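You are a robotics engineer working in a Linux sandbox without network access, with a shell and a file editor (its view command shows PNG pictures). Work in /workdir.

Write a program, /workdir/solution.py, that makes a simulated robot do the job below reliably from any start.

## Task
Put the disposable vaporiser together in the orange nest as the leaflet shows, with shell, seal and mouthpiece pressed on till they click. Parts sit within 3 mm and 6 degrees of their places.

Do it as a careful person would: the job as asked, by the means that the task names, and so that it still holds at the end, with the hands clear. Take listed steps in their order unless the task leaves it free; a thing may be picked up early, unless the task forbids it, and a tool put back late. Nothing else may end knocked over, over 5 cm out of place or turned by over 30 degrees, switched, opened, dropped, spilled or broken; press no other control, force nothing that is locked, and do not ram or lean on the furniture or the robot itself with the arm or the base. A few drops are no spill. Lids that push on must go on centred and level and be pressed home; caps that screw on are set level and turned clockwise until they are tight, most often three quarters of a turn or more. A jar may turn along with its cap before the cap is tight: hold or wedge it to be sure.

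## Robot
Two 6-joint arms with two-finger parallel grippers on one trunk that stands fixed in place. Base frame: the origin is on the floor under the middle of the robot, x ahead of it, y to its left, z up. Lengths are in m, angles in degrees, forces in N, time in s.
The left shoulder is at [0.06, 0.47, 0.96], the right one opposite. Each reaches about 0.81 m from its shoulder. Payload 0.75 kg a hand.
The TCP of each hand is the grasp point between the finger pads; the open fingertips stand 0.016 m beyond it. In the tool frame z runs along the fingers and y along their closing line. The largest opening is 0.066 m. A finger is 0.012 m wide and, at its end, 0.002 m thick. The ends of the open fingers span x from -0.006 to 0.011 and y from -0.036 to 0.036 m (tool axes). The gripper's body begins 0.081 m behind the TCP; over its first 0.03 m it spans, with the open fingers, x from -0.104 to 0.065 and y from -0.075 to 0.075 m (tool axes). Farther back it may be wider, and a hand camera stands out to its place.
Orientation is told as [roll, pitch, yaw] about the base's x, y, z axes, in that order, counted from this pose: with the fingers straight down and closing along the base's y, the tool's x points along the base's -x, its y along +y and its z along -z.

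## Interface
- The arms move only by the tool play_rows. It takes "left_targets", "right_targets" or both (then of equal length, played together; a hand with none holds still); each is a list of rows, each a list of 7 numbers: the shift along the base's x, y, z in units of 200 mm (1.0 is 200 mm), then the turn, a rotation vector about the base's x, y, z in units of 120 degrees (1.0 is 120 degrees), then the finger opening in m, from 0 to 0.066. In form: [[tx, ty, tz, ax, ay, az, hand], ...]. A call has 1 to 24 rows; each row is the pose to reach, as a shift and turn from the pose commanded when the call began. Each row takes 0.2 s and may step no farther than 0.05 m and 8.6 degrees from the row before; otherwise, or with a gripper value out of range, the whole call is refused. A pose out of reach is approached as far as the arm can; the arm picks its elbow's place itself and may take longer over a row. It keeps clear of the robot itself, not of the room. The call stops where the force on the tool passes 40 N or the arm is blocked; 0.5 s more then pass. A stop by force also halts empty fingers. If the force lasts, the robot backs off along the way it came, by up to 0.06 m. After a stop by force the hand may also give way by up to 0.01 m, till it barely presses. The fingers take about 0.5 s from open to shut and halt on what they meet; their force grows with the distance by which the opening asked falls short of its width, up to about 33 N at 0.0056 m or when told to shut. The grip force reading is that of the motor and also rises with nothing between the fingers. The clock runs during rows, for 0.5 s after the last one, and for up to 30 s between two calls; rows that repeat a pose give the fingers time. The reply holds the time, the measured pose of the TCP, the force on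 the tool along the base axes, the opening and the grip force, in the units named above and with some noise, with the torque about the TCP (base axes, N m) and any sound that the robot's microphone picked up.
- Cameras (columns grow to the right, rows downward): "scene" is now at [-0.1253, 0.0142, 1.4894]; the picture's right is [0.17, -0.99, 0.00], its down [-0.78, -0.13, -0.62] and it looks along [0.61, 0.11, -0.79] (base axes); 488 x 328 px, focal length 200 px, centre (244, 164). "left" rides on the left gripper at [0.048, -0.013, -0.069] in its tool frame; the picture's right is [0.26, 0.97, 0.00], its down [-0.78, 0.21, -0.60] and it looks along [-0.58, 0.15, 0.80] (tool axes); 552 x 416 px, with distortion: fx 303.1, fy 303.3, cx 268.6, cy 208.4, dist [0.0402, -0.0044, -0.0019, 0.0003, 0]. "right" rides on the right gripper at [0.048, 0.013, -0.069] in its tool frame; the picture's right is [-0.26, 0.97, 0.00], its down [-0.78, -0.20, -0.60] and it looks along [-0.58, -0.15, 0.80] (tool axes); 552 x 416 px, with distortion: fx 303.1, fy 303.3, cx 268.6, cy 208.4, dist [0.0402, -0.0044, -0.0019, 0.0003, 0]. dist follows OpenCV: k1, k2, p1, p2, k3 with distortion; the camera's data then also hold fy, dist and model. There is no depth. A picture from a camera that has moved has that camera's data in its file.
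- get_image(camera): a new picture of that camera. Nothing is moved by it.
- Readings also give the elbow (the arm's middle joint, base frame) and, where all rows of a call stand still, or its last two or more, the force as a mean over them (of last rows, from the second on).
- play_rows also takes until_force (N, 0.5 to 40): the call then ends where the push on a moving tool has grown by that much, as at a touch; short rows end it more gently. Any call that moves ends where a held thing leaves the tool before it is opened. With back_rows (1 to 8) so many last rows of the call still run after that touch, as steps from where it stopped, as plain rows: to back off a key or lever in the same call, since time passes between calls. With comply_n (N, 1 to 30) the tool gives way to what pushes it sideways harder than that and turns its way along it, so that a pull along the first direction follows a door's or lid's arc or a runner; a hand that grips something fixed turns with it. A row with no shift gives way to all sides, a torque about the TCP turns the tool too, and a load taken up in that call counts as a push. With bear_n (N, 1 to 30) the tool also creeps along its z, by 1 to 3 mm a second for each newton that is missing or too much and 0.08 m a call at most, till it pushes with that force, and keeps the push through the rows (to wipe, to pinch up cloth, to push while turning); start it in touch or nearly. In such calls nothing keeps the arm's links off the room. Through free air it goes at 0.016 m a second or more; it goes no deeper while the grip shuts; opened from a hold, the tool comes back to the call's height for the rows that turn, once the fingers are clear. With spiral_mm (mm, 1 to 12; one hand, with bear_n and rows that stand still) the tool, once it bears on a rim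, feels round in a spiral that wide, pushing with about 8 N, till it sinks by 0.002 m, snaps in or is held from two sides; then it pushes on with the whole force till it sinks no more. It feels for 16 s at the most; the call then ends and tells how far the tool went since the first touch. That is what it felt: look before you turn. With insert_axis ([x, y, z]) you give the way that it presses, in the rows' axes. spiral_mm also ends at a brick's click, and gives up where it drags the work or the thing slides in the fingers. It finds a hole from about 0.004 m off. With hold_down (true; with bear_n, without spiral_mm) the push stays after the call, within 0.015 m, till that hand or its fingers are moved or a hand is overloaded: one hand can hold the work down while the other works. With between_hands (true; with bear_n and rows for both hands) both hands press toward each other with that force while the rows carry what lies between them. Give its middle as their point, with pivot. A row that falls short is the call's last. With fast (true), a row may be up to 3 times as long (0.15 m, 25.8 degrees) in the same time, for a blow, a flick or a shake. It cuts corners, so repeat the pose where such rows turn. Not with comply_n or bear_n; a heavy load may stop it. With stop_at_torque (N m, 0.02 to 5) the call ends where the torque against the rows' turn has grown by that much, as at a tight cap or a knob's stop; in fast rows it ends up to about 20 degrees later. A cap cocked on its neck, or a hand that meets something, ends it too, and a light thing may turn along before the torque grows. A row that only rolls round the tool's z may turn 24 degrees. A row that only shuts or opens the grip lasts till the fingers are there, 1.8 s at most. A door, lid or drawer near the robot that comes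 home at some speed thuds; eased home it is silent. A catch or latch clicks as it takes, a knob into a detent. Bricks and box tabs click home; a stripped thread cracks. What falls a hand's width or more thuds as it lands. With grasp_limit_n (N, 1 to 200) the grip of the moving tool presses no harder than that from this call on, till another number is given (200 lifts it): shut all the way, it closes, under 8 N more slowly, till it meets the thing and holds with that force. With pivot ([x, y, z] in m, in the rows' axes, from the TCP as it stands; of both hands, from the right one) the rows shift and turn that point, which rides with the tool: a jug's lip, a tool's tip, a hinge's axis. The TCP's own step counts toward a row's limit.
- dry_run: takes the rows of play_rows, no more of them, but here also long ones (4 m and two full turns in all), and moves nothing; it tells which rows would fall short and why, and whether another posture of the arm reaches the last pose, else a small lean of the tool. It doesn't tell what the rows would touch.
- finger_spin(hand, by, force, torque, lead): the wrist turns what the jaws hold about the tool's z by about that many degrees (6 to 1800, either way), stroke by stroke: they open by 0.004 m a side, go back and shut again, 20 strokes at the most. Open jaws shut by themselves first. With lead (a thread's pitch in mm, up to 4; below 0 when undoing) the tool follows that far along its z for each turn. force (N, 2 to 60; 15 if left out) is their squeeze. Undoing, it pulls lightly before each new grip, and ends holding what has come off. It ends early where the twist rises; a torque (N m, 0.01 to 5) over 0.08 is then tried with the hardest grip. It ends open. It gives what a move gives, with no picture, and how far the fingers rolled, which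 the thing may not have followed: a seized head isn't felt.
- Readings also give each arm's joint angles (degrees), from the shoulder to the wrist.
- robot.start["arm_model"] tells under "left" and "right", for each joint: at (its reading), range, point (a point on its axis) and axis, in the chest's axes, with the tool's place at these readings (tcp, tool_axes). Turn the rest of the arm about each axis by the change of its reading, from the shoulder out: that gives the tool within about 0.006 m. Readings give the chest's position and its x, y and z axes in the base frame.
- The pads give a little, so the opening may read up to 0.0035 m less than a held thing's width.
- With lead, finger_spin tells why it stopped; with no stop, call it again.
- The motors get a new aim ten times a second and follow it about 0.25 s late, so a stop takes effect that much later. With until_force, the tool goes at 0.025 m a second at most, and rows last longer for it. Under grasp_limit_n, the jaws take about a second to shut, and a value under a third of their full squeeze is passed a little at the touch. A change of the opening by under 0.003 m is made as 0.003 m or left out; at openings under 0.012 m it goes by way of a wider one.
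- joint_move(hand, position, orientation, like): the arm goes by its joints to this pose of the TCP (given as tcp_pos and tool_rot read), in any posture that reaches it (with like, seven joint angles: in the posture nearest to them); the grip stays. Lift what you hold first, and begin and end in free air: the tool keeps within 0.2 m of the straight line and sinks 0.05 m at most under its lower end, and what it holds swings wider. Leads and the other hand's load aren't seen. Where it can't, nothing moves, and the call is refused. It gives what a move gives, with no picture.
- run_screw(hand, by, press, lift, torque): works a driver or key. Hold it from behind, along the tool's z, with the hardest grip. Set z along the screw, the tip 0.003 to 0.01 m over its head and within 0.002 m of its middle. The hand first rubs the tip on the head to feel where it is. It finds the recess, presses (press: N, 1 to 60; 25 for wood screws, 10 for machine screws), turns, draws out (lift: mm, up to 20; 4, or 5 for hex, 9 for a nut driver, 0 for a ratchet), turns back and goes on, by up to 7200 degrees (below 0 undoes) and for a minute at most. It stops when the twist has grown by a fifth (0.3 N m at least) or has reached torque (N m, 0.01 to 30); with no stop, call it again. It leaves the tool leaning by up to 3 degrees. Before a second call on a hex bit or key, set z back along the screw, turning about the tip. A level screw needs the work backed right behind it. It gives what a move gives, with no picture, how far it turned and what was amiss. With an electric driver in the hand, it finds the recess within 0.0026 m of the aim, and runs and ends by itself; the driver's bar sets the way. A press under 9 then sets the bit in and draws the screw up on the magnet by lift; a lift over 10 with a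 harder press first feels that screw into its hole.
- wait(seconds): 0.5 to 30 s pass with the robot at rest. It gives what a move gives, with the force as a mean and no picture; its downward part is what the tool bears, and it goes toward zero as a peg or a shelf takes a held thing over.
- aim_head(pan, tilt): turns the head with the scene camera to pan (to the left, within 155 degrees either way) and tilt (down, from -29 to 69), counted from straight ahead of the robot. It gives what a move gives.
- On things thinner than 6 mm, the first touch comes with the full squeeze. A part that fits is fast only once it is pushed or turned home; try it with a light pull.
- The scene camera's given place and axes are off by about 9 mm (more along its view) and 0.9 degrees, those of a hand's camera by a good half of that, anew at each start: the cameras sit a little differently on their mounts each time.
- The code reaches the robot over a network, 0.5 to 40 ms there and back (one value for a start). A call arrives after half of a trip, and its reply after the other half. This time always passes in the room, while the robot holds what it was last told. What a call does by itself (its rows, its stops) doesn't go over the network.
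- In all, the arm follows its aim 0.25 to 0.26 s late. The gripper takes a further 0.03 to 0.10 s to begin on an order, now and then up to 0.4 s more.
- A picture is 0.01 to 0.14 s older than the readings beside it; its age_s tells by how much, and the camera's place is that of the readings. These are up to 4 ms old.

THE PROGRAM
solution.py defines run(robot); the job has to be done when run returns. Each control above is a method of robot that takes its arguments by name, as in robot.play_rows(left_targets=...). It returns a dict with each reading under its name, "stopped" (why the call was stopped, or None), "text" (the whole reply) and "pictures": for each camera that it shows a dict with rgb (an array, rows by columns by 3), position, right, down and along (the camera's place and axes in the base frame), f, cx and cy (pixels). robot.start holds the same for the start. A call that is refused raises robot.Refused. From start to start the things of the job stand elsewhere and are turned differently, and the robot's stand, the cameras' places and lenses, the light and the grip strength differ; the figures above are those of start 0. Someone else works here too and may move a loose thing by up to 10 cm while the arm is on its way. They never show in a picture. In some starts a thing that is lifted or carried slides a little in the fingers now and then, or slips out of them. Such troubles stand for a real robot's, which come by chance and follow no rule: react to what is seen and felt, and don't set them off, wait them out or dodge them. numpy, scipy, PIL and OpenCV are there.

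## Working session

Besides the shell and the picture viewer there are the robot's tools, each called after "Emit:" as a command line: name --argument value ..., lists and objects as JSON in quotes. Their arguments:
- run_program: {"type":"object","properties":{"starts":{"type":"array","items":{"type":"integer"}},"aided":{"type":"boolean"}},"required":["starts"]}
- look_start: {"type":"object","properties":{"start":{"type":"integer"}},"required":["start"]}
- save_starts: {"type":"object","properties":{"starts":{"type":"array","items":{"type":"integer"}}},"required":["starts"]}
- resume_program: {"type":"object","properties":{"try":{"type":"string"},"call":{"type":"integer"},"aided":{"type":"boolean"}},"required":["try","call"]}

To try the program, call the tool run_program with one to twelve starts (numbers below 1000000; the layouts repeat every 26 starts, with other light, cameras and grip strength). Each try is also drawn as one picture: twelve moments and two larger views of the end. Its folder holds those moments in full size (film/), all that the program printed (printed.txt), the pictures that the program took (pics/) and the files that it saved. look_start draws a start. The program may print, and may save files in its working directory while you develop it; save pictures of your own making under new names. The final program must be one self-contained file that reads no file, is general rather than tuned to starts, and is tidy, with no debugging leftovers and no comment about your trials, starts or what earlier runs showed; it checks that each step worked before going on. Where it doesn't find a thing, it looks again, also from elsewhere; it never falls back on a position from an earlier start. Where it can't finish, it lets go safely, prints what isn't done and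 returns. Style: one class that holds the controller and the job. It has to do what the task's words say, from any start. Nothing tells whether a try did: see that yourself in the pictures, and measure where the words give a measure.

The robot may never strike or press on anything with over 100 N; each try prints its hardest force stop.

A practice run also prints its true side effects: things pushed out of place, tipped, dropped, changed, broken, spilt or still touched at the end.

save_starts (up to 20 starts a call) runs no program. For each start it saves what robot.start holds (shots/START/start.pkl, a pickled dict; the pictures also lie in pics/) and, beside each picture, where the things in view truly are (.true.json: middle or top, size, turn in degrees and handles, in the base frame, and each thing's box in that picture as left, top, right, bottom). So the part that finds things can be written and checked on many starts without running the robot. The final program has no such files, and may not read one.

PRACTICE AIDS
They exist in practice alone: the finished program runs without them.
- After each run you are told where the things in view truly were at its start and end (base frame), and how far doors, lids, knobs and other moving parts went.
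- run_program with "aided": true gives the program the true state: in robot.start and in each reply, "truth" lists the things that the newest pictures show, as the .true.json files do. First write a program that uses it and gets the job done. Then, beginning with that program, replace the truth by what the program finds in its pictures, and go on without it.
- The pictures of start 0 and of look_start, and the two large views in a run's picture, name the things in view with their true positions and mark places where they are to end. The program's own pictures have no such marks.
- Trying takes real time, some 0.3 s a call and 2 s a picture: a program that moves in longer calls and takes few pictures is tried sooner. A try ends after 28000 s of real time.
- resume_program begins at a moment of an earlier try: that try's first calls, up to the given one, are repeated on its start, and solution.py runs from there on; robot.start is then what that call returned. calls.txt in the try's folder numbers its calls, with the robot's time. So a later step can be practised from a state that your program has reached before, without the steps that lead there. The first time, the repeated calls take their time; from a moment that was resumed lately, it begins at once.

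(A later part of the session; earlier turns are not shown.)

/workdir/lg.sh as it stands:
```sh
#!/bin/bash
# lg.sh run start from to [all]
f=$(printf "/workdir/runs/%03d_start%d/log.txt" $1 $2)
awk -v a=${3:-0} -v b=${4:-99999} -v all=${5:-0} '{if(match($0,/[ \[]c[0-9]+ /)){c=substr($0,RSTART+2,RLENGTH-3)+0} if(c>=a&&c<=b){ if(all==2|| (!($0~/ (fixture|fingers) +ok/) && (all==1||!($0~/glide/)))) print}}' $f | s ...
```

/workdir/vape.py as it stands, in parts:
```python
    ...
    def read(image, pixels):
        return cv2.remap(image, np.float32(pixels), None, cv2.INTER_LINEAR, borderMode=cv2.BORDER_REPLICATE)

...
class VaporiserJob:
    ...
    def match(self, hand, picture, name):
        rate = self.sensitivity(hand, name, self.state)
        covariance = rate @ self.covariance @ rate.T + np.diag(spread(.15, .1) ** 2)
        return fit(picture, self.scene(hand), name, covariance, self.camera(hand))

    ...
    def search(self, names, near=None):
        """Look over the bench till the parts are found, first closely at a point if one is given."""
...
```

Emit:
run_program --starts '[5,6,7,11,12,13,15,16,17,18,20,22]' --aided true

```text
start 5: the program ran to its end; ended at 755 s after 367 calls; force stops 0; side effects: none; picture: runs/026_start5/film.png
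truly, at the start (base frame, m): end cap middle [0.544, 0.288, 0.768], turned -154.0 degrees; filled core middle [0.42, 0.21, 0.806], turned -90.0 degrees; teal shell middle [0.433, -0.098, 0.772], turned 40.0 degrees; top seal middle [0.282, -0.01, 0.771], turned 167.0 degrees; mouthpiece middle [0.365, 0.13, 0.771], turned -75.0 degrees; belt start key middle [0.54, -0.022, 0.825], slid to -0.0 (shut 0.0, open 0.005); belt stop key middle [0.54, -0.085, 0.825], slid to -0.0 (shut 0.0, open 0.005); counter zero key middle [0.54, -0.148, 0.825], slid to -0.0 (shut 0.0, open 0.005); emergency stop middle [0.533, -0.225, 0.843], slid to -0.0 (shut 0.0, open 0.009); reject bin middle [0.61, 0.15, 0.802], turned -90.0 degrees; top right parts cabinet drawer middle [0.725, 0.324, 0.929], slid to 0.0 (shut 0.0, open 0.125); middle right parts cabinet drawer middle [0.725, 0.324, 0.858], slid to 0.0 (shut 0.0, open 0.125); main switch of the belt middle [0.648, -0.022, 0.825], turned to 90.0 degrees (shut 0.0, open 90.0); belt speed dial middle [0.648, -0.098, 0.825], turned to 70.0 degrees (shut 0.0, open 140.0); top third parts cabinet drawer middle [0.725, 0.421, 0.929], slid to 0.0 (shut 0.0, open 0.125); bench lamp switch middle [0.648, -0.174, 0.825], turned to 90.0 degrees (shut 0.0, open 90.0)
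truly, at the end (base frame, m): end cap middle [0.43, 0.08, 0.774], turned -91.0 degrees; teal shell middle [0.43, 0.08, 0.811], turned 90.0 degrees; mouthpiece middle [0.43, 0.08, 0.868], turned 91.0 degrees; test key middle [0.519, -0.397, 0.81], slid to -0.0 (shut 0.0, open 0.005); tester power switch middle [0.573, -0.397, 0.81], turned to 90.0 degrees (shut 0.0, open 90.0); emergency stop middle [0.533, -0.225, 0.843], slid to -0.0 (shut 0.0, open 0.009); top third parts cabinet drawer middle [0.725, 0.421, 0.929], slid to 0.0 (shut 0.0, open 0.125); call lamp switch middle [0.648, -0.25, 0.825], turned to 0.0 degrees (shut 0.0, open 90.0)
truly, parts that move: belt start key slides from 0 (shut) to 5 (open) mm: -0 at the start, -0 to -0 on the way, -0 at the end; belt stop key slides from 0 (shut) to 5 (open) mm: -0 at the start, -0 to -0 on the way, -0 at the end; counter zero key slides from 0 (shut) to 5 (open) mm: -0 at the start, -0 to -0 on the way, -0 at the end; emergency stop slides from 0 (shut) to 9 (open) mm: -0 at the start, -0 to -0 on the way, -0 at the end; top right parts cabinet drawer slides from 0 (shut) to 125 (open) mm: 0 at the start, 0 to 0 on the way, 0 at the end; middle right parts cabinet drawer slides from 0 (shut) to 125 (open) mm: 0 at the start, 0 to 0 on the way, 0 at the end; main switch of the belt turns from 0 (shut) to 90 (open) degrees: 90 at the start, 90 to 90 on the way, 90 at the end; belt speed dial turns from 0 (shut) to 140 (open) degrees: 70 at the start, 70 to 70 on the way, 70 at the end
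The vaporiser is put together.

start 6: the program ran to its end; ended at 1038 s after 519 calls; force stops 0; side effects: none; picture: runs/026_start6/film.png
truly, at the start (base frame, m): end cap middle [0.461, 0.007, 0.768], turned -151.0 degrees; filled core middle [0.42, 0.21, 0.806], turned -90.0 degrees; teal shell middle [0.428, -0.101, 0.772], turned -136.0 degrees; top seal middle [0.285, -0.219, 0.771], turned 44.0 degrees; mouthpiece middle [0.318, 0.147, 0.771], turned 79.0 degrees; emergency stop middle [0.533, -0.225, 0.843], slid to -0.0 (shut 0.0, open 0.009); counter zero key middle [0.54, -0.148, 0.825], slid to -0.0 (shut 0.0, open 0.005); belt stop key middle [0.54, -0.085, 0.825], slid to -0.0 (shut 0.0, open 0.005); reject bin middle [0.61, 0.15, 0.802], turned -90.0 degrees; top right parts cabinet drawer middle [0.725, 0.324, 0.929], slid to 0.0 (shut 0.0, open 0.125); bench lamp switch middle [0.648, -0.174, 0.825], turned to 90.0 degrees (shut 0.0, open 90.0); belt speed dial middle [0.648, -0.098, 0.825], turned to 70.0 degrees (shut 0.0, open 140.0); call lamp switch middle [0.648, -0.25, 0.825], turned to 0.0 degrees (shut 0.0, open 90.0); main switch of the belt middle [0.648, -0.022, 0.825], turned to 90.0 degrees (shut 0.0, open 90.0); middle right parts cabinet drawer middle [0.725, 0.324, 0.858], slid to 0.0 (shut 0.0, open 0.125); tester power switch middle [0.573, -0.397, 0.81], turned to 90.0 degrees (shut 0.0, open 90.0)
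truly, at the end (base frame, m): end cap middle [0.43, 0.08, 0.774], turned -90.0 degrees; teal shell middle [0.43, 0.08, 0.811], turned 90.0 degrees; mouthpiece middle [0.43, 0.08, 0.868], turned 90.0 degrees; tester power switch middle [0.573, -0.397, 0.81], turned to 90.0 degrees (shut 0.0, open 90.0); emergency stop middle [0.533, -0.225, 0.843], slid to -0.0 (shut 0.0, open 0.009); top third parts cabinet drawer middle [0.725, 0.421, 0.929], slid to 0.0 (shut 0.0, open 0.125); call lamp switch middle [0.648, -0.25, 0.825], turned to 0.0 degrees (shut 0.0, open 90.0); top right parts cabinet drawer middle [0.725, 0.324, 0.929], slid to 0.0 (shut 0.0, open 0.125); top second parts cabinet drawer middle [0.725, 0.519, 0.929], slid to 0.0 (shut 0.0, open 0.125)
truly, parts that move: emergency stop slides from 0 (shut) to 9 (open) mm: -0 at the start, -0 to -0 on the way, -0 at the end; counter zero key slides from 0 (shut) to 5 (open) mm: -0 at the start, -0 to -0 on the way, -0 at the end; belt stop key slides from 0 (shut) to 5 (open) mm: -0 at the start, -0 to -0 on the way, -0 at the end; top right parts cabinet drawer slides from 0 (shut) to 125 (open) mm: 0 at the start, 0 to 0 on the way, 0 at the end; bench lamp switch turns from 0 (shut) to 90 (open) degrees: 90 at the start, 90 to 90 on the way, 90 at the end; belt speed dial turns from 0 (shut) to 140 (open) degrees: 70 at the start, 70 to 70 on the way, 70 at the end; call lamp switch turns from 0 (shut) to 90 (open) degrees: 0 at the start, 0 to 0 on the way, 0 at the end; main switch of the belt turns from 0 (shut) to 90 (open) degrees: 90 at the start, 90 to 90 on the way, 90 at the end
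HITCH c143 pic40 the end cap is not where it was
HITCH c272 pic62 the shell does not go in
The vaporiser is put together.

start 7: the program ran to its end; ended at 776 s after 397 calls; force stops 0; side effects: none; picture: runs/026_start7/film.png
truly, at the start (base frame, m): end cap middle [0.369, -0.076, 0.768], turned 161.0 degrees; filled core middle [0.47, 0.16, 0.806], turned -90.0 degrees; teal shell middle [0.458, -0.124, 0.772], turned 13.0 degrees; top seal middle [0.389, 0.14, 0.771], turned -16.0 degrees; mouthpiece middle [0.376, 0.08, 0.771], turned -130.0 degrees; belt start key middle [0.59, -0.072, 0.825], slid to -0.0 (shut 0.0, open 0.005); belt stop key middle [0.59, -0.135, 0.825], slid to -0.0 (shut 0.0, open 0.005); counter zero key middle [0.59, -0.198, 0.825], slid to -0.0 (shut 0.0, open 0.005); emergency stop middle [0.583, -0.275, 0.843], slid to -0.0 (shut 0.0, open 0.009); main switch of the belt middle [0.698, -0.072, 0.825], turned to 90.0 degrees (shut 0.0, open 90.0); belt speed dial middle [0.698, -0.148, 0.825], turned to 70.0 degrees (shut 0.0, open 140.0); bench lamp switch middle [0.698, -0.224, 0.825], turned to 90.0 degrees (shut 0.0, open 90.0); reject bin middle [0.66, 0.1, 0.802], turned -90.0 degrees; call lamp switch middle [0.698, -0.3, 0.825], turned to 0.0 degrees (shut 0.0, open 90.0); test key middle [0.569, -0.447, 0.81], slid to -0.0 (shut 0.0, open 0.005)
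truly, at the end (base frame, m): end cap middle [0.48, 0.03, 0.774], turned 90.0 degrees; teal shell middle [0.48, 0.03, 0.811], turned 90.0 degrees; mouthpiece middle [0.48, 0.03, 0.868], turned 90.0 degrees; test key middle [0.569, -0.447, 0.81], slid to -0.0 (shut 0.0, open 0.005); emergency stop middle [0.583, -0.275, 0.843], slid to -0.0 (shut 0.0, open 0.009); tester power switch middle [0.623, -0.447, 0.81], turned to 90.0 degrees (shut 0.0, open 90.0)
truly, parts that move: belt start key slides from 0 (shut) to 5 (open) mm: -0 at the start, -0 to -0 on the way, -0 at the end; belt stop key slides from 0 (shut) to 5 (open) mm: -0 at the start, -0 to -0 on the way, -0 at the end; counter zero key slides from 0 (shut) to 5 (open) mm: -0 at the start, -0 to -0 on the way, -0 at the end; emergency stop slides from 0 (shut) to 9 (open) mm: -0 at the start, -0 to -0 on the way, -0 at the end; main switch of the belt turns from 0 (shut) to 90 (open) degrees: 90 at the start, 90 to 90 on the way, 90 at the end; belt speed dial turns from 0 (shut) to 140 (open) degrees: 70 at the start, 70 to 70 on the way, 70 at the end; bench lamp switch turns from 0 (shut) to 90 (open) degrees: 90 at the start, 90 to 90 on the way, 90 at the end; call lamp switch turns from 0 (shut) to 90 (open) degrees: 0 at the start, 0 to 0 on the way, 0 at the end
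The vaporiser is put together.

start 11: the program ran to its end; ended at 959 s after 452 calls; force stops 0; side effects: none; picture: runs/026_start11/film.png
truly, at the start (base frame, m): end cap middle [0.295, -0.155, 0.768], turned -77.0 degrees; filled core middle [0.42, 0.21, 0.806], turned -90.0 degrees; teal shell middle [0.441, -0.194, 0.772], turned 142.0 degrees; top seal middle [0.341, 0.004, 0.771], turned -5.0 degrees; mouthpiece middle [0.464, -0.044, 0.771], turned 55.0 degrees; emergency stop middle [0.533, -0.225, 0.843], slid to -0.0 (shut 0.0, open 0.009); belt stop key middle [0.54, -0.085, 0.825], slid to -0.0 (shut 0.0, open 0.005); counter zero key middle [0.54, -0.148, 0.825], slid to -0.0 (shut 0.0, open 0.005); reject bin middle [0.61, 0.15, 0.802], turned -90.0 degrees; main switch of the belt middle [0.648, -0.022, 0.825], turned to 90.0 degrees (shut 0.0, open 90.0); belt speed dial middle [0.648, -0.098, 0.825], turned to 70.0 degrees (shut 0.0, open 140.0); bench lamp switch middle [0.648, -0.174, 0.825], turned to 90.0 degrees (shut 0.0, open 90.0); call lamp switch middle [0.648, -0.25, 0.825], turned to 0.0 degrees (shut 0.0, open 90.0); tester power switch middle [0.573, -0.397, 0.81], turned to 90.0 degrees (shut 0.0, open 90.0); top right parts cabinet drawer middle [0.725, 0.324, 0.929], slid to 0.0 (shut 0.0, open 0.125)
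truly, at the end (base frame, m): end cap middle [0.43, 0.08, 0.774], turned 90.0 degrees; teal shell middle [0.43, 0.08, 0.811], turned 90.0 degrees; mouthpiece middle [0.43, 0.08, 0.868], turned 90.0 degrees; test key middle [0.519, -0.397, 0.81], slid to -0.0 (shut 0.0, open 0.005); tester power switch middle [0.573, -0.397, 0.81], turned to 90.0 degrees (shut 0.0, open 90.0); emergency stop middle [0.533, -0.225, 0.843], slid to -0.0 (shut 0.0, open 0.009); top third parts cabinet drawer middle [0.725, 0.421, 0.929], slid to 0.0 (shut 0.0, open 0.125); call lamp switch middle [0.648, -0.25, 0.825], turned to 0.0 degrees (shut 0.0, open 90.0)
truly, parts that move: emergency stop slides from 0 (shut) to 9 (open) mm: -0 at the start, -0 to -0 on the way, -0 at the end; belt stop key slides from 0 (shut) to 5 (open) mm: -0 at the start, -0 to -0 on the way, -0 at the end; counter zero key slides from 0 (shut) to 5 (open) mm: -0 at the start, -0 to -0 on the way, -0 at the end; main switch of the belt turns from 0 (shut) to 90 (open) degrees: 90 at the start, 90 to 90 on the way, 90 at the end; belt speed dial turns from 0 (shut) to 140 (open) degrees: 70 at the start, 70 to 70 on the way, 70 at the end; bench lamp switch turns from 0 (shut) to 90 (open) degrees: 90 at the start, 90 to 90 on the way, 90 at the end; call lamp switch turns from 0 (shut) to 90 (open) degrees: 0 at the start, 0 to 0 on the way, 0 at the end; tester power switch turns from 0 (shut) to 90 (open) degrees: 90 at the start, 90 to 90 on the way, 90 at the end
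The vaporiser is put together.

start 12: the program ran to its end; ended at 801 s after 392 calls; force stops 0; side effects: none; picture: runs/026_start12/film.png
truly, at the start (base frame, m): end cap middle [0.303, -0.005, 0.768], turned -36.0 degrees; filled core middle [0.42, 0.21, 0.806], turned -90.0 degrees; teal shell middle [0.322, -0.154, 0.772], turned 127.0 degrees; top seal middle [0.3, 0.154, 0.771], turned 53.0 degrees; mouthpiece middle [0.418, -0.036, 0.771], turned 123.0 degrees; emergency stop middle [0.533, -0.225, 0.843], slid to -0.0 (shut 0.0, open 0.009); counter zero key middle [0.54, -0.148, 0.825], slid to -0.0 (shut 0.0, open 0.005); belt stop key middle [0.54, -0.085, 0.825], slid to -0.0 (shut 0.0, open 0.005); belt speed dial middle [0.648, -0.098, 0.825], turned to 70.0 degrees (shut 0.0, open 140.0); bench lamp switch middle [0.648, -0.174, 0.825], turned to 90.0 degrees (shut 0.0, open 90.0); main switch of the belt middle [0.648, -0.022, 0.825], turned to 90.0 degrees (shut 0.0, open 90.0); call lamp switch middle [0.648, -0.25, 0.825], turned to 0.0 degrees (shut 0.0, open 90.0); reject bin middle [0.61, 0.15, 0.802], turned -90.0 degrees; top right parts cabinet drawer middle [0.725, 0.324, 0.929], slid to 0.0 (shut 0.0, open 0.125); tester power switch middle [0.573, -0.397, 0.81], turned to 90.0 degrees (shut 0.0, open 90.0); middle right parts cabinet drawer middle [0.725, 0.324, 0.858], slid to 0.0 (shut 0.0, open 0.125)
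truly, at the end (base frame, m): end cap middle [0.43, 0.08, 0.774], turned -90.0 degrees; teal shell middle [0.43, 0.08, 0.811], turned 90.0 degrees; mouthpiece middle [0.43, 0.08, 0.868], turned 89.0 degrees; test key middle [0.519, -0.397, 0.81], slid to -0.0 (shut 0.0, open 0.005); tester power switch middle [0.573, -0.397, 0.81], turned to 90.0 degrees (shut 0.0, open 90.0); emergency stop middle [0.533, -0.225, 0.843], slid to -0.0 (shut 0.0, open 0.009); counter zero key middle [0.54, -0.148, 0.825], slid to -0.0 (shut 0.0, open 0.005); top third parts cabinet drawer middle [0.725, 0.421, 0.929], slid to 0.0 (shut 0.0, open 0.125); call lamp switch middle [0.648, -0.25, 0.825], turned to 0.0 degrees (shut 0.0, open 90.0)
truly, parts that move: emergency stop slides from 0 (shut) to 9 (open) mm: -0 at the start, -0 to -0 on the way, -0 at the end; counter zero key slides from 0 (shut) to 5 (open) mm: -0 at the start, -0 to -0 on the way, -0 at the end; belt stop key slides from 0 (shut) to 5 (open) mm: -0 at the start, -0 to -0 on the way, -0 at the end; belt speed dial turns from 0 (shut) to 140 (open) degrees: 70 at the start, 70 to 70 on the way, 70 at the end; bench lamp switch turns from 0 (shut) to 90 (open) degrees: 90 at the start, 90 to 90 on the way, 90 at the end; main switch of the belt turns from 0 (shut) to 90 (open) degrees: 90 at the start, 90 to 90 on the way, 90 at the end; call lamp switch turns from 0 (shut) to 90 (open) degrees: 0 at the start, 0 to 0 on the way, 0 at the end; top right parts cabinet drawer slides from 0 (shut) to 125 (open) mm: 0 at the start, 0 to 0 on the way, 0 at the end
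The vaporiser is put together.

start 13: the program ran to its end; ended at 721 s after 340 calls; force stops 0; side effects: none; picture: runs/026_start13/film.png
truly, at the start (base frame, m): end cap middle [0.301, 0.201, 0.768], turned -85.0 degrees; filled core middle [0.42, 0.26, 0.806], turned -90.0 degrees; teal shell middle [0.421, 0.01, 0.772], turned -130.0 degrees; top seal middle [0.356, 0.181, 0.771], turned 113.0 degrees; mouthpiece middle [0.351, -0.093, 0.771], turned -109.0 degrees; top right parts cabinet drawer middle [0.725, 0.374, 0.929], slid to 0.0 (shut 0.0, open 0.125); reject bin middle [0.61, 0.2, 0.802], turned -90.0 degrees; top third parts cabinet drawer middle [0.725, 0.471, 0.929], slid to 0.0 (shut 0.0, open 0.125); middle right parts cabinet drawer middle [0.725, 0.374, 0.858], slid to 0.0 (shut 0.0, open 0.125); belt stop key middle [0.54, -0.035, 0.825], slid to -0.0 (shut 0.0, open 0.005); belt start key middle [0.54, 0.028, 0.825], slid to -0.0 (shut 0.0, open 0.005); middle third parts cabinet drawer middle [0.725, 0.471, 0.858], slid to 0.0 (shut 0.0, open 0.125); counter zero key middle [0.54, -0.098, 0.825], slid to -0.0 (shut 0.0, open 0.005); bottom right parts cabinet drawer middle [0.725, 0.374, 0.788], slid to 0.0 (shut 0.0, open 0.125); emergency stop middle [0.533, -0.175, 0.843], slid to -0.0 (shut 0.0, open 0.009); top second parts cabinet drawer middle [0.725, 0.569, 0.929], slid to 0.0 (shut 0.0, open 0.125)
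truly, at the end (base frame, m): end cap middle [0.43, 0.13, 0.774], turned -90.0 degrees; teal shell middle [0.43, 0.13, 0.811], turned 90.0 degrees; mouthpiece middle [0.43, 0.13, 0.868], turned 90.0 degrees; test key middle [0.519, -0.347, 0.81], slid to -0.0 (shut 0.0, open 0.005); tester power switch middle [0.573, -0.347, 0.81], turned to 90.0 degrees (shut 0.0, open 90.0); emergency stop middle [0.533, -0.175, 0.843], slid to -0.0 (shut 0.0, open 0.009); top right parts cabinet drawer middle [0.725, 0.374, 0.929], slid to 0.0 (shut 0.0, open 0.125); top third parts cabinet drawer middle [0.725, 0.471, 0.929], slid to 0.0 (shut 0.0, open 0.125); reject bin middle [0.61, 0.2, 0.802], turned -90.0 degrees
truly, parts that move: top right parts cabinet drawer slides from 0 (shut) to 125 (open) mm: 0 at the start, 0 to 0 on the way, 0 at the end; top third parts cabinet drawer slides from 0 (shut) to 125 (open) mm: 0 at the start, 0 to 0 on the way, 0 at the end; middle right parts cabinet drawer slides from 0 (shut) to 125 (open) mm: 0 at the start, 0 to 0 on the way, 0 at the end; belt stop key slides from 0 (shut) to 5 (open) mm: -0 at the start, -0 to -0 on the way, -0 at the end; belt start key slides from 0 (shut) to 5 (open) mm: -0 at the start, -0 to -0 on the way, -0 at the end; middle third parts cabinet drawer slides from 0 (shut) to 125 (open) mm: 0 at the start, 0 to 0 on the way, 0 at the end; counter zero key slides from 0 (shut) to 5 (open) mm: -0 at the start, -0 to -0 on the way, -0 at the end; bottom right parts cabinet drawer slides from 0 (shut) to 125 (open) mm: 0 at the start, 0 to 0 on the way, 0 at the end
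The vaporiser is put together.

start 15: the program ran to its end; ended at 931 s after 436 calls; force stops 0; side effects: none; picture: runs/026_start15/film.png
truly, at the start (base frame, m): end cap middle [0.427, -0.121, 0.768], turned 34.0 degrees; filled core middle [0.42, 0.21, 0.806], turned -90.0 degrees; teal shell middle [0.338, 0.114, 0.772], turned -83.0 degrees; top seal middle [0.399, -0.041, 0.771], turned 122.0 degrees; mouthpiece middle [0.295, 0.044, 0.771], turned -34.0 degrees; belt stop key middle [0.54, -0.085, 0.825], slid to -0.0 (shut 0.0, open 0.005); counter zero key middle [0.54, -0.148, 0.825], slid to -0.0 (shut 0.0, open 0.005); emergency stop middle [0.533, -0.225, 0.843], slid to -0.0 (shut 0.0, open 0.009); belt start key middle [0.54, -0.022, 0.825], slid to -0.0 (shut 0.0, open 0.005); belt speed dial middle [0.648, -0.098, 0.825], turned to 70.0 degrees (shut 0.0, open 140.0); bench lamp switch middle [0.648, -0.174, 0.825], turned to 90.0 degrees (shut 0.0, open 90.0); main switch of the belt middle [0.648, -0.022, 0.825], turned to 90.0 degrees (shut 0.0, open 90.0); call lamp switch middle [0.648, -0.25, 0.825], turned to 0.0 degrees (shut 0.0, open 90.0); reject bin middle [0.61, 0.15, 0.802], turned -90.0 degrees; tester power switch middle [0.573, -0.397, 0.81], turned to 90.0 degrees (shut 0.0, open 90.0); top right parts cabinet drawer middle [0.725, 0.324, 0.929], slid to 0.0 (shut 0.0, open 0.125)
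truly, at the end (base frame, m): end cap middle [0.43, 0.08, 0.774], turned 90.0 degrees; teal shell middle [0.43, 0.08, 0.811], turned 90.0 degrees; mouthpiece middle [0.43, 0.08, 0.868], turned 90.0 degrees; test key middle [0.519, -0.397, 0.81], slid to -0.0 (shut 0.0, open 0.005); tester power switch middle [0.573, -0.397, 0.81], turned to 90.0 degrees (shut 0.0, open 90.0); emergency stop middle [0.533, -0.225, 0.843], slid to -0.0 (shut 0.0, open 0.009); counter zero key middle [0.54, -0.148, 0.825], slid to -0.0 (shut 0.0, open 0.005); top third parts cabinet drawer middle [0.725, 0.421, 0.929], slid to 0.0 (shut 0.0, open 0.125); call lamp switch middle [0.648, -0.25, 0.825], turned to 0.0 degrees (shut 0.0, open 90.0)
truly, parts that move: belt stop key slides from 0 (shut) to 5 (open) mm: -0 at the start, -0 to -0 on the way, -0 at the end; counter zero key slides from 0 (shut) to 5 (open) mm: -0 at the start, -0 to -0 on the way, -0 at the end; emergency stop slides from 0 (shut) to 9 (open) mm: -0 at the start, -0 to -0 on the way, -0 at the end; belt start key slides from 0 (shut) to 5 (open) mm: -0 at the start, -0 to -0 on the way, -0 at the end; belt speed dial turns from 0 (shut) to 140 (open) degrees: 70 at the start, 70 to 70 on the way, 70 at the end; bench lamp switch turns from 0 (shut) to 90 (open) degrees: 90 at the start, 90 to 90 on the way, 90 at the end; main switch of the belt turns from 0 (shut) to 90 (open) degrees: 90 at the start, 90 to 90 on the way, 90 at the end; call lamp switch turns from 0 (shut) to 90 (open) degrees: 0 at the start, 0 to 0 on the way, 0 at the end
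  [c177 play_rows] stopped in row 6 (left hand): the held thing left the tool; the commanded pose is now the measured one
HITCH c177 pic51 the left arm was stopped
The vaporiser is put together.

start 16: the program ran to its end; ended at 852 s after 393 calls; force stops 0; side effects: none; picture: runs/026_start16/film.png
truly, at the start (base frame, m): end cap middle [0.347, 0.167, 0.768], turned -176.0 degrees; filled core middle [0.42, 0.21, 0.806], turned -90.0 degrees; teal shell middle [0.444, -0.245, 0.772], turned -154.0 degrees; top seal middle [0.273, -0.105, 0.771], turned 64.0 degrees; mouthpiece middle [0.36, -0.109, 0.771], turned -13.0 degrees; belt stop key middle [0.54, -0.085, 0.825], slid to -0.0 (shut 0.0, open 0.005); counter zero key middle [0.54, -0.148, 0.825], slid to -0.0 (shut 0.0, open 0.005); emergency stop middle [0.533, -0.225, 0.843], slid to -0.0 (shut 0.0, open 0.009); belt start key middle [0.54, -0.022, 0.825], slid to -0.0 (shut 0.0, open 0.005); reject bin middle [0.61, 0.15, 0.802], turned -90.0 degrees; belt speed dial middle [0.648, -0.098, 0.825], turned to 70.0 degrees (shut 0.0, open 140.0); main switch of the belt middle [0.648, -0.022, 0.825], turned to 90.0 degrees (shut 0.0, open 90.0); bench lamp switch middle [0.648, -0.174, 0.825], turned to 90.0 degrees (shut 0.0, open 90.0)
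truly, at the end (base frame, m): end cap middle [0.43, 0.08, 0.774], turned 90.0 degrees; teal shell middle [0.43, 0.08, 0.811], turned 90.0 degrees; mouthpiece middle [0.43, 0.08, 0.868], turned 88.0 degrees; test key middle [0.519, -0.397, 0.81], slid to -0.0 (shut 0.0, open 0.005); tester power switch middle [0.573, -0.397, 0.81], turned to 90.0 degrees (shut 0.0, open 90.0); emergency stop middle [0.533, -0.225, 0.843], slid to -0.0 (shut 0.0, open 0.009); top third parts cabinet drawer middle [0.725, 0.421, 0.929], slid to 0.0 (shut 0.0, open 0.125); call lamp switch middle [0.648, -0.25, 0.825], turned to 0.0 degrees (shut 0.0, open 90.0)
truly, parts that move: belt stop key slides from 0 (shut) to 5 (open) mm: -0 at the start, -0 to -0 on the way, -0 at the end; counter zero key slides from 0 (shut) to 5 (open) mm: -0 at the start, -0 to -0 on the way, -0 at the end; emergency stop slides from 0 (shut) to 9 (open) mm: -0 at the start, -0 to -0 on the way, -0 at the end; belt start key slides from 0 (shut) to 5 (open) mm: -0 at the start, -0 to -0 on the way, -0 at the end; belt speed dial turns from 0 (shut) to 140 (open) degrees: 70 at the start, 70 to 70 on the way, 70 at the end; main switch of the belt turns from 0 (shut) to 90 (open) degrees: 90 at the start, 90 to 90 on the way, 90 at the end; bench lamp switch turns from 0 (shut) to 90 (open) degrees: 90 at the start, 90 to 90 on the way, 90 at the end; top third parts cabinet drawer slides from 0 (shut) to 125 (open) mm: 0 at the start, 0 to 0 on the way, 0 at the end
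HITCH c106 pic34 the end cap is not where it was
The vaporiser is put together.

start 17: the program ran to its end; ended at 740 s after 362 calls; force stops 0; side effects: none; picture: runs/026_start17/film.png
truly, at the start (base frame, m): end cap middle [0.368, 0.135, 0.768], turned 18.0 degrees; filled core middle [0.47, 0.21, 0.806], turned -90.0 degrees; teal shell middle [0.381, -0.082, 0.772], turned 43.0 degrees; top seal middle [0.409, 0.07, 0.771], turned -22.0 degrees; mouthpiece middle [0.36, 0.0, 0.771], turned 173.0 degrees; belt stop key middle [0.59, -0.085, 0.825], slid to -0.0 (shut 0.0, open 0.005); belt start key middle [0.59, -0.022, 0.825], slid to -0.0 (shut 0.0, open 0.005); counter zero key middle [0.59, -0.148, 0.825], slid to -0.0 (shut 0.0, open 0.005); emergency stop middle [0.583, -0.225, 0.843], slid to -0.0 (shut 0.0, open 0.009); belt speed dial middle [0.698, -0.098, 0.825], turned to 70.0 degrees (shut 0.0, open 140.0); main switch of the belt middle [0.698, -0.022, 0.825], turned to 90.0 degrees (shut 0.0, open 90.0); bench lamp switch middle [0.698, -0.174, 0.825], turned to 90.0 degrees (shut 0.0, open 90.0); call lamp switch middle [0.698, -0.25, 0.825], turned to 0.0 degrees (shut 0.0, open 90.0); test key middle [0.569, -0.397, 0.81], slid to -0.0 (shut 0.0, open 0.005); reject bin middle [0.66, 0.15, 0.802], turned -90.0 degrees
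truly, at the end (base frame, m): end cap middle [0.48, 0.08, 0.774], turned -90.0 degrees; teal shell middle [0.48, 0.08, 0.811], turned 90.0 degrees; mouthpiece middle [0.48, 0.079, 0.869], turned 90.0 degrees; test key middle [0.569, -0.397, 0.81], slid to -0.0 (shut 0.0, open 0.005); emergency stop middle [0.583, -0.225, 0.843], slid to -0.0 (shut 0.0, open 0.009); tester power switch middle [0.623, -0.397, 0.81], turned to 90.0 degrees (shut 0.0, open 90.0)
truly, parts that move: belt stop key slides from 0 (shut) to 5 (open) mm: -0 at the start, -0 to -0 on the way, -0 at the end; belt start key slides from 0 (shut) to 5 (open) mm: -0 at the start, -0 to -0 on the way, -0 at the end; counter zero key slides from 0 (shut) to 5 (open) mm: -0 at the start, -0 to -0 on the way, -0 at the end; emergency stop slides from 0 (shut) to 9 (open) mm: -0 at the start, -0 to -0 on the way, -0 at the end; belt speed dial turns from 0 (shut) to 140 (open) degrees: 70 at the start, 70 to 70 on the way, 70 at the end; main switch of the belt turns from 0 (shut) to 90 (open) degrees: 90 at the start, 90 to 90 on the way, 90 at the end; bench lamp switch turns from 0 (shut) to 90 (open) degrees: 90 at the start, 90 to 90 on the way, 90 at the end; call lamp switch turns from 0 (shut) to 90 (open) degrees: 0 at the start, 0 to 0 on the way, 0 at the end
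The vaporiser is put together.

start 18: the program ran to its end; ended at 817 s after 410 calls; force stops 0; side effects: none; picture: runs/026_start18/film.png
truly, at the start (base frame, m): end cap middle [0.273, 0.023, 0.768], turned -69.0 degrees; filled core middle [0.42, 0.21, 0.806], turned -90.0 degrees; teal shell middle [0.369, -0.164, 0.772], turned 9.0 degrees; top seal middle [0.375, 0.02, 0.771], turned -9.0 degrees; mouthpiece middle [0.364, 0.108, 0.771], turned -7.0 degrees; belt stop key middle [0.54, -0.085, 0.825], slid to -0.0 (shut 0.0, open 0.005); belt start key middle [0.54, -0.022, 0.825], slid to -0.0 (shut 0.0, open 0.005); counter zero key middle [0.54, -0.148, 0.825], slid to -0.0 (shut 0.0, open 0.005); emergency stop middle [0.533, -0.225, 0.843], slid to -0.0 (shut 0.0, open 0.009); reject bin middle [0.61, 0.15, 0.802], turned -90.0 degrees; belt speed dial middle [0.648, -0.098, 0.825], turned to 70.0 degrees (shut 0.0, open 140.0); main switch of the belt middle [0.648, -0.022, 0.825], turned to 90.0 degrees (shut 0.0, open 90.0); bench lamp switch middle [0.648, -0.174, 0.825], turned to 90.0 degrees (shut 0.0, open 90.0)
truly, at the end (base frame, m): end cap middle [0.43, 0.08, 0.774], turned -90.0 degrees; teal shell middle [0.43, 0.08, 0.811], turned 90.0 degrees; mouthpiece middle [0.43, 0.08, 0.868], turned 90.0 degrees; test key middle [0.519, -0.397, 0.81], slid to -0.0 (shut 0.0, open 0.005); tester power switch middle [0.573, -0.397, 0.81], turned to 90.0 degrees (shut 0.0, open 90.0); emergency stop middle [0.533, -0.225, 0.843], slid to -0.0 (shut 0.0, open 0.009); top third parts cabinet drawer middle [0.725, 0.421, 0.929], slid to 0.0 (shut 0.0, open 0.125); call lamp switch middle [0.648, -0.25, 0.825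], turned to 0.0 degrees (shut 0.0, open 90.0)
truly, parts that move: belt stop key slides from 0 (shut) to 5 (open) mm: -0 at the start, -0 to -0 on the way, -0 at the end; belt start key slides from 0 (shut) to 5 (open) mm: -0 at the start, -0 to -0 on the way, -0 at the end; counter zero key slides from 0 (shut) to 5 (open) mm: -0 at the start, -0 to -0 on the way, -0 at the end; emergency stop slides from 0 (shut) to 9 (open) mm: -0 at the start, -0 to -0 on the way, -0 at the end; belt speed dial turns from 0 (shut) to 140 (open) degrees: 70 at the start, 70 to 70 on the way, 70 at the end; main switch of the belt turns from 0 (shut) to 90 (open) degrees: 90 at the start, 90 to 90 on the way, 90 at the end; bench lamp switch turns from 0 (shut) to 90 (open) degrees: 90 at the start, 90 to 90 on the way, 90 at the end; top third parts cabinet drawer slides from 0 (shut) to 125 (open) mm: 0 at the start, 0 to 0 on the way, 0 at the end
The vaporiser is put together.

start 20: the program ran to its end; ended at 722 s after 352 calls; force stops 0; side effects: none; picture: runs/026_start20/film.png
truly, at the start (base frame, m): end cap middle [0.324, 0.189, 0.768], turned 80.0 degrees; filled core middle [0.42, 0.21, 0.806], turned -90.0 degrees; teal shell middle [0.3, 0.083, 0.772], turned -49.0 degrees; top seal middle [0.465, 0.256, 0.771], turned -44.0 degrees; mouthpiece middle [0.437, -0.08, 0.771], turned -20.0 degrees; belt start key middle [0.54, -0.022, 0.825], slid to -0.0 (shut 0.0, open 0.005); belt stop key middle [0.54, -0.085, 0.825], slid to -0.0 (shut 0.0, open 0.005); top right parts cabinet drawer middle [0.725, 0.324, 0.929], slid to 0.0 (shut 0.0, open 0.125); top third parts cabinet drawer middle [0.725, 0.421, 0.929], slid to 0.0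 (shut 0.0, open 0.125); counter zero key middle [0.54, -0.148, 0.825], slid to -0.0 (shut 0.0, open 0.005); middle right parts cabinet drawer middle [0.725, 0.324, 0.858], slid to 0.0 (shut 0.0, open 0.125); middle third parts cabinet drawer middle [0.725, 0.421, 0.858], slid to 0.0 (shut 0.0, open 0.125); top second parts cabinet drawer middle [0.725, 0.518, 0.929], slid to 0.0 (shut 0.0, open 0.125); emergency stop middle [0.533, -0.225, 0.843], slid to -0.0 (shut 0.0, open 0.009); main switch of the belt middle [0.648, -0.022, 0.825], turned to 90.0 degrees (shut 0.0, open 90.0); middle second parts cabinet drawer middle [0.725, 0.518, 0.858], slid to 0.0 (shut 0.0, open 0.125)
truly, at the end (base frame, m): end cap middle [0.43, 0.08, 0.774], turned 90.0 degrees; teal shell middle [0.43, 0.08, 0.811], turned 90.0 degrees; mouthpiece middle [0.43, 0.08, 0.868], turned 90.0 degrees; test key middle [0.519, -0.397, 0.81], slid to -0.0 (shut 0.0, open 0.005); tester power switch middle [0.573, -0.397, 0.81], turned to 90.0 degrees (shut 0.0, open 90.0); emergency stop middle [0.533, -0.225, 0.843], slid to -0.0 (shut 0.0, open 0.009); counter zero key middle [0.54, -0.148, 0.825], slid to -0.0 (shut 0.0, open 0.005); top third parts cabinet drawer middle [0.725, 0.421, 0.929], slid to 0.0 (shut 0.0, open 0.125); call lamp switch middle [0.648, -0.25, 0.825], turned to 0.0 degrees (shut 0.0, open 90.0); top second parts cabinet drawer middle [0.725, 0.518, 0.929], slid to 0.0 (shut 0.0, open 0.125); top right parts cabinet drawer middle [0.725, 0.324, 0.929], slid to 0.0 (shut 0.0, open 0.125)
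truly, parts that move: belt start key slides from 0 (shut) to 5 (open) mm: -0 at the start, -0 to -0 on the way, -0 at the end; belt stop key slides from 0 (shut) to 5 (open) mm: -0 at the start, -0 to -0 on the way, -0 at the end; top right parts cabinet drawer slides from 0 (shut) to 125 (open) mm: 0 at the start, 0 to 0 on the way, 0 at the end; top third parts cabinet drawer slides from 0 (shut) to 125 (open) mm: 0 at the start, 0 to 0 on the way, 0 at the end; counter zero key slides from 0 (shut) to 5 (open) mm: -0 at the start, -0 to -0 on the way, -0 at the end; middle right parts cabinet drawer slides from 0 (shut) to 125 (open) mm: 0 at the start, 0 to 0 on the way, 0 at the end; middle third parts cabinet drawer slides from 0 (shut) to 125 (open) mm: 0 at the start, 0 to 0 on the way, 0 at the end; top second parts cabinet drawer slides from 0 (shut) to 125 (open) mm: 0 at the start, 0 to 0 on the way, 0 at the end
The vaporiser is put together.

start 22: the program ran to its end; ended at 1093 s after 569 calls; force stops 0; side effects: none; picture: runs/026_start22/film.png
truly, at the start (base frame, m): end cap middle [0.483, -0.134, 0.768], turned -119.0 degrees; filled core middle [0.47, 0.16, 0.806], turned -90.0 degrees; teal shell middle [0.376, -0.084, 0.772], turned 95.0 degrees; top seal middle [0.385, 0.005, 0.771], turned -97.0 degrees; mouthpiece middle [0.475, -0.063, 0.771], turned -83.0 degrees; emergency stop middle [0.583, -0.275, 0.843], slid to -0.0 (shut 0.0, open 0.009); counter zero key middle [0.59, -0.198, 0.825], slid to -0.0 (shut 0.0, open 0.005); belt stop key middle [0.59, -0.135, 0.825], slid to -0.0 (shut 0.0, open 0.005); bench lamp switch middle [0.698, -0.224, 0.825], turned to 90.0 degrees (shut 0.0, open 90.0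); test key middle [0.569, -0.447, 0.81], slid to -0.0 (shut 0.0, open 0.005); belt speed dial middle [0.698, -0.148, 0.825], turned to 70.0 degrees (shut 0.0, open 140.0); call lamp switch middle [0.698, -0.3, 0.825], turned to 0.0 degrees (shut 0.0, open 90.0); main switch of the belt middle [0.698, -0.072, 0.825], turned to 90.0 degrees (shut 0.0, open 90.0); tester power switch middle [0.623, -0.447, 0.81], turned to 90.0 degrees (shut 0.0, open 90.0); reject bin middle [0.66, 0.1, 0.802], turned -90.0 degrees
truly, at the end (base frame, m): end cap middle [0.48, 0.03, 0.774], turned -90.0 degrees; teal shell middle [0.48, 0.03, 0.811], turned 90.0 degrees; mouthpiece middle [0.48, 0.03, 0.868], turned 90.0 degrees; test key middle [0.569, -0.447, 0.81], slid to -0.0 (shut 0.0, open 0.005); emergency stop middle [0.583, -0.275, 0.843], slid to -0.0 (shut 0.0, open 0.009); tester power switch middle [0.623, -0.447, 0.81], turned to 90.0 degrees (shut 0.0, open 90.0)
truly, parts that move: emergency stop slides from 0 (shut) to 9 (open) mm: -0 at the start, -0 to -0 on the way, -0 at the end; counter zero key slides from 0 (shut) to 5 (open) mm: -0 at the start, -0 to -0 on the way, -0 at the end; belt stop key slides from 0 (shut) to 5 (open) mm: -0 at the start, -0 to -0 on the way, -0 at the end; bench lamp switch turns from 0 (shut) to 90 (open) degrees: 90 at the start, 90 to 90 on the way, 90 at the end; test key slides from 0 (shut) to 5 (open) mm: -0 at the start, -0 to -0 on the way, -0 at the end; belt speed dial turns from 0 (shut) to 140 (open) degrees: 70 at the start, 70 to 70 on the way, 70 at the end; call lamp switch turns from 0 (shut) to 90 (open) degrees: 0 at the start, 0 to 0 on the way, 0 at the end; main switch of the belt turns from 0 (shut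) to 90 (open) degrees: 90 at the start, 90 to 90 on the way, 90 at the end
HITCH c72 pic25 the end cap is not where it was
HITCH c285 pic67 the shell does not go in
HITCH c356 pic75 the shell does not go in
The vaporiser is put together.
```

```bash
cd /workdir; cat > sm.py <<'E'
import sys,re,glob
for d in sorted(glob.glob('/workdir/runs/%03d_*'%int(sys.argv[1])),key=lambda d:int(d.split('start')[1])):
    L=open(d+'/log.txt').read().split('\n'); o=''; part=None; out=[]
    for l in L:
        if l.startswith('CK '): o+='\n    '[:0]+' |'+l.split()[1][:4]+':'
        elif l.startswith('TAKE'): o+='T'
        elif l.startswith('PUT_DOWN'): o+='d'
        elif l.startswith('INSERT'): o+='I'
        elif l.startswith('PASS_RIM'): o+='('
        elif l.startswith('LET_GO'): o+='L'
        elif l.startswith('PRESS'): o+='P'
        elif l.startswith('SEARCH'): o+='s'
        elif l.startswith('HITCH'): o+='H'
        elif 'heard:' in l: o+='<'+' '.join(re.findall(r'heard: (\w+)',l))+'>'
        elif 'left the tool' in l: o+='<drop>'
        elif re.match(r'  pic\d+',l) and not re.search('fixture|fingers',l) and part is not None or re.match(r'  pic\d+',l) and 'BAD' in l and 0:
            pass
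        if re.match(r'  pic\d+',l) and '|' in o:
            n=l.split()[3]; cur=o.rsplit('|',1)[1][:3]
            if n[:3]==cur[:3]: o+='x' if 'BAD' in l else '.'
            elif 'BAD' in l: o+='!' if n=='fixture' else '?'
    F=[max(abs(float(x)) for x in m.split()) for m in re.findall(r' F\[([^\]]*)\]','\n'.join(L))]
    print(d.split('_')[1][5:].rjust(3),o,'maxF%.0f'%max(F or [0]))
E
python sm.py 26; ./lg.sh 26 17 325 400 1 | tail -32
```

```text
  5 s |endc:s!.T....I.(.L. |core:.T....I.(.L. |shel:s.T....d.Ls.T....I.(.(?.?.L.P..<snap>. |seal:s.T....I.(.L.P..<snap>. |mout:s.T....I.(.L.P..<snap>. maxF12
  6 s |endc:s.T..!..d.Ls.T....I.(.L.T.H. |core:.T....I.(.L. |shel:s.T....I.(.(?.?.?.?.?.?.HI.(.(?.?..?.?.L.P..<snap>. |seal:s.T....d!.Ls.T!.!..!.I.(.L.P..<snap>. |mout:s.T....d.Ls.T....I.(.L.P..<snap>. maxF13
  7 s |endc:s.T!.!..!.I.(.L. |core:.T....I.(.L. |shel:s.T....I.(..(.?...?.?.L.P..<snap>. |seal:s.T..!..I.(.L.P..<snap>. |mout:s.T....d.Ls.T..!..I?.(.L.P..<snap>. maxF14
 11 s |endc:s.T....d.Ls.T....I.(.L.T....I.(.L. |core:.T....I.(.L. |shel:s.T....d.Ls.T....I.(.(..L.P..<snap>. |seal:s.T....I.(.L.P..<snap>. |mout:s.T....d.Ls.T....I.(..L.P..<snap>. maxF13
 12 s |endc:s.T!...!.I.(..L. |core:.T....I.(.L. |shel:s.T....d.Ls.T....I.(.(..L.P..<snap>. |seal:s.T....I.(.L.P..<snap>. |mout:s.T....d.Ls.T....I.(xL.P..<snap>. maxF14
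 13 s |endc:s.T....I.(.L. |core:.T....I.(.L. |shel:s.T....I.(.(?.?.L.P..<snap>. |seal:s.T....I.(.L.P..<snap>. |mout:s.T....I.(.L.P?..<snap>. maxF13
 15 s |endc:s.T....d.Ls.T....I.(.L. |core:.T....I.(.L. |shel:s.T...<drop>Hs.T....d.Ls.T....I.(.(..?.L.P..<snap>. |seal:s.T....I.(.L.P..<snap>. |mout:s.T...!.d.Ls.T....I.(.L.P..<snap>. maxF14
 16 s |endc:s.T....I.(.L.T.H. |core:.T....I.(.L. |shel:s.T....d.Ls.T....I.(.(?.?.L.P..<snap>. |seal:s.T....I.(.L.P..<snap>. |mout:s.T....d.Ls.T....I.(.L.P..<snap>. maxF12
 17 s |endc:s.T....I.(.L. |core:.T....I.(.L. |shel:s.T....d.Ls.T....I.(?.?.(...L.P..<snap>. |seal:s.T....I.(.L.P..<snap>. |mout:s.T....I.(.L<snap>. maxF12
 18 s |endc:s.T....I.(.L. |core:.T....I.(.L. |shel:s.T....d.Ls.T....I.(.(....L.P..<snap>. |seal:s.T....I.(.L.P..<snap>. |mout:s.T....d.Ls.T....I.(.L.P..<snap>. maxF12
 20 s |endc:s.T..!..I.(.L. |core:.T....I.(.L. |shel:s.T....d.Ls.T....I.(.(.L.P..<snap>. |seal:s.T....I.(.L.P..<snap>. |mout:s.T....I.(.L.P..<snap>. maxF14
 22 s |endc:s.TxHs.T..x.d!.Ls.T....I.(.L. |core:!.T....I.(.L. |shel:s.T....d.Ls.T....I.(.(?.?.?....HI.(.(...?...HI.(.(....?.L.P..<snap>. |seal:s.T.!.!..I.(.L.P..<snap>. |mout:s.T!....I.(.L.T....I.(.<snap>L. maxF14
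 glide c330 miss[1.3 0.6 -1.1 0.2 0 0.] F[-4 3 3.]
 pic74 c331 l mouthpiece ok n179 q0.76 m0.51 s1.9 [-0.1 0.2 0.2 -0.6 -0.3 0.] || n181 q0.75 m0.51 s1.5 [-0.1 0.2 0.3 -0.7 -0.4 0.] ERR [0.6 0.1 -0.5] y0 t1
 glide c332 miss[0.4 -1.3 -3 0.1 -0.2 0.1] F[-4 3 4.]
 pic75 c333 l mouthpiece ok n138 q0.67 m0.38 s2.5 [-0.3 0.3 -0.1 -0.6 -0.3 -0.5] || n139 q0.66 m0.39 s2.0 [-0.3 0.4 0 -0.7 -0.4 -0.6] ERR [0.5 0.1 -0.4] y0 t1
 glide c334 miss[0.6 -0.4 -0.7 0.2 0 -0.1] F[-4 3 2.]
 glide c336 miss[0.2 -0.5 -1.4 -0.1 0 0.] F[4 -5 -4.]
 pic76 c337 l mouthpiece ok n78 q0.91 m0.46 s3.5 [-0.4 0.9 0.2 2.8 1.7 1.4] || n80 q0.89 m0.47 s0.7 [-0.4 1 0.1 2.9 1.8 1.5] ERR [0.1 -0.8 0.2] y0 t-2
INSERT mouthpiece c337 t690 pic76 left at [-118.9 -80.8 40.2] tilt111
 pic77 c341 l shell ok n163 q0.67 m0.36 s2.3 [0.2 -0.2 0.3 -0.4 -0.1 0.1] ERR [-0.3 0.2 0.2] y0 t0
 pic77 c341 l mouthpiece ok n73 q0.86 m0.44 s1.4 [0 0.1 0 0.3 0.4 -0.2] || n73 q0.85 m0.43 s0.2 [0 0.1 -0.2 0.4 0.6 -0.2] ERR [-0.6 0.8 0.3] y0 t-0
PASS_RIM mouthpiece c341 t703 pic77 left at [-0.6 -1.2 132.3] tilt1
 glide c342 miss[-0.1 -1.2 -2 0.1 0.1 0.2] F[-3 4 1.]
 pic78 c343 l shell ok n128 q0.84 m0.34 s1.4 [0.2 0 0.1 -0.1 -0.1 0.1] ERR [-0.3 0.2 0.2] y0 t0
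 pic78 c343 l mouthpiece ok n71 q0.79 m0.38 s1.3 [0.1 0 -0.2 0.3 0.1 -0.1] || n71 q0.78 m0.39 s0.3 [0 0 -0.8 0.6 0.1 0.1] ERR [-0.3 -0.1 0.7] y0 t-1
 glide c344 miss[1 -1.4 -2.7 0 0.3 0.] F[1 -1 -2.]
 glide c345 miss[-0.4 1.2 -0.8 0.1 0.2 0.1] F[4 -7 -4.]
 glide c346 miss[-0.3 1.2 -0.4 0.1 0 0.1] F[0 1 -0.]
 glide c347 miss[0.1 -1.1 -0.5 -0.1 -0.1 0.1] F[-3 5 1.]
 glide c348 miss[-1.6 0.4 0 0 0.1 -0.3] F[4 -7 -4.]
 glide c349 miss[0.4 0.1 1.2 0 0 -0.1] F[-3 5 2.]
 glide c350 miss[0.7 0.2 1 -0.2 0 0.2] F[-1 3 1.]
 glide c351 miss[0.4 0.1 0.5 -0.1 0 0.2] F[0 1 1.]
 glide c352 miss[1 -0.4 2.7 -0.2 -0.4 -0.] F[1 -1 2.]
 glide c353 miss[0.1 -0.7 0.7 0 -0.2 -0.1] F[1 -1 2.]
 glide c354 miss[-0.2 -0.3 2 -0.1 -0.1 -0.] F[0 -1 4.]
 glide c355 miss[0.3 -0.6 4.3 -0.1 -0.3 -0.1] F[-2 4 5.]
LET_GO mouthpiece c355 t722 pic78 left at [0.3 -0.6 109.8] tilt0
 [c356 play_rows] heard: snap
 glide c357 miss[0.4 -0.4 0.5 0 0.1 0.3] F[3 -6 -3.]
LOCATE mouthpiece c357 t725 pic78 None at [0 0 108.5] tilt0
 pic79 c360 l shell ok n146 q0.86 m0.70 s1.6 [0.1 0.2 0.2 0 -0.1 0.] ERR [-0.2 0.2 0.2] y0 t0
 pic79 c360 l mouthpiece ok n94 q0.88 m0.47 s1.9 [0.2 -0.2 -0.2 0 -1.2 0.] || n47 q0.70 m0.44 s0.9 [1.4 -1.2 2.8 0.6 2.5 0.2] ERR [0.1 1.1 -0.3] y-0 t1
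```

```bash
cd /workdir; for s in 6 11 16; do echo == $s; grep -n "LET_GO end" runs/026_start$s/log.txt | cut -c1-60; done; ./lg.sh 26 6 134 146; ./lg.sh 26 16 98 108;
```

```text
== 6
75:LET_GO end cap c95 t280 pic31 right at [-150.2  -39.5    
117:LET_GO end cap c133 t353 pic38 left at [ 0.4 -0.2 15.1] 
== 11
70:LET_GO end cap c95 t258 pic31 right at [-149.8  -60.6    
105:LET_GO end cap c129 t327 pic38 left at [ 0.6 -0.4 14.8] 
141:LET_GO end cap c162 t400 pic45 left at [ 0.5 -0.  15.1] 
== 16
81:LET_GO end cap c96 t271 pic32 left at [-0.   0.  15.8] ti
LOCATE end cap c135 t356 pic38 None at [0 0 14.] tilt0
 pic39 c138 l end cap ok n87 q0.69 m0.40 s1.8 [0.3 0.3 -0.1 -0.6 -0.9 -0.2] || n88 q0.62 m0.50 s1.5 [-0.9 1.3 -3.3 -3 -6.4 -1.2] ERR [-2.8 -0.2 2.3] y-0 t7
TAKE end cap c138 t362 pic39 None at [-2.8 -0.2 16.3] tilt7
 grasp left lean7 w20 q[43 53 57 8 78 132.]
 pic40 c143 l end cap ok n57 q0.74 m0.44 s7.4 [-2.5 -1.8 1.3 1.7 -1.6 -0.6] || n70 q0.93 m0.61 s1.6 [-3.2 -1.7 -0.5 5.2 -5.6 -4.9] ERR [0.6 -1 1.2] y0 t4
HITCH c143 pic40 the end cap is not where it was
LOCATE end cap c143 t387 pic40 None at [0.6 -1 15.2] tilt4
 pic41 c146 l end cap ok n82 q0.72 m0.44 s4.1 [0.9 -0.8 0.6 0.8 0.5 1.9] || n84 q0.81 m0.48 s1.7 [1.3 -1 -3.4 6.8 4.7 3.3] ERR [0.3 -0.4 0.3] y-1 t2
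CK core call 146 clock 393
LOCATE core c146 t393 pic41 None at [-10 130 46.] tilt0
LOCATE end cap c98 t274 pic32 None at [0 0 14.] tilt0
 pic33 c101 l end cap ok n85 q0.72 m0.40 s2.3 [0.1 0.3 0.2 -0.3 -1.4 -0.1] || n80 q0.57 m0.48 s1.3 [-0.8 1.4 -2.2 -0.4 -6.6 -2.] ERR [-2.3 -0.5 1.3] y2 t7
TAKE end cap c101 t279 pic33 None at [-2.3 -0.5 15.3] tilt7
 grasp left lean7 w20 q[44 53 57 6 77 137.]
 pic34 c106 l end cap ok n64 q0.75 m0.54 s6.8 [-2.5 -1.6 0.9 1.2 -1.5 0.6] || n79 q0.96 m0.65 s1.6 [-2.4 -0.7 -1.1 7.2 -6 -2.4] ERR [0.5 -0.9 1.5] y0 t4
HITCH c106 pic34 the end cap is not where it was
LOCATE end cap c106 t302 pic34 None at [0.5 -0.9 15.5] tilt4
```

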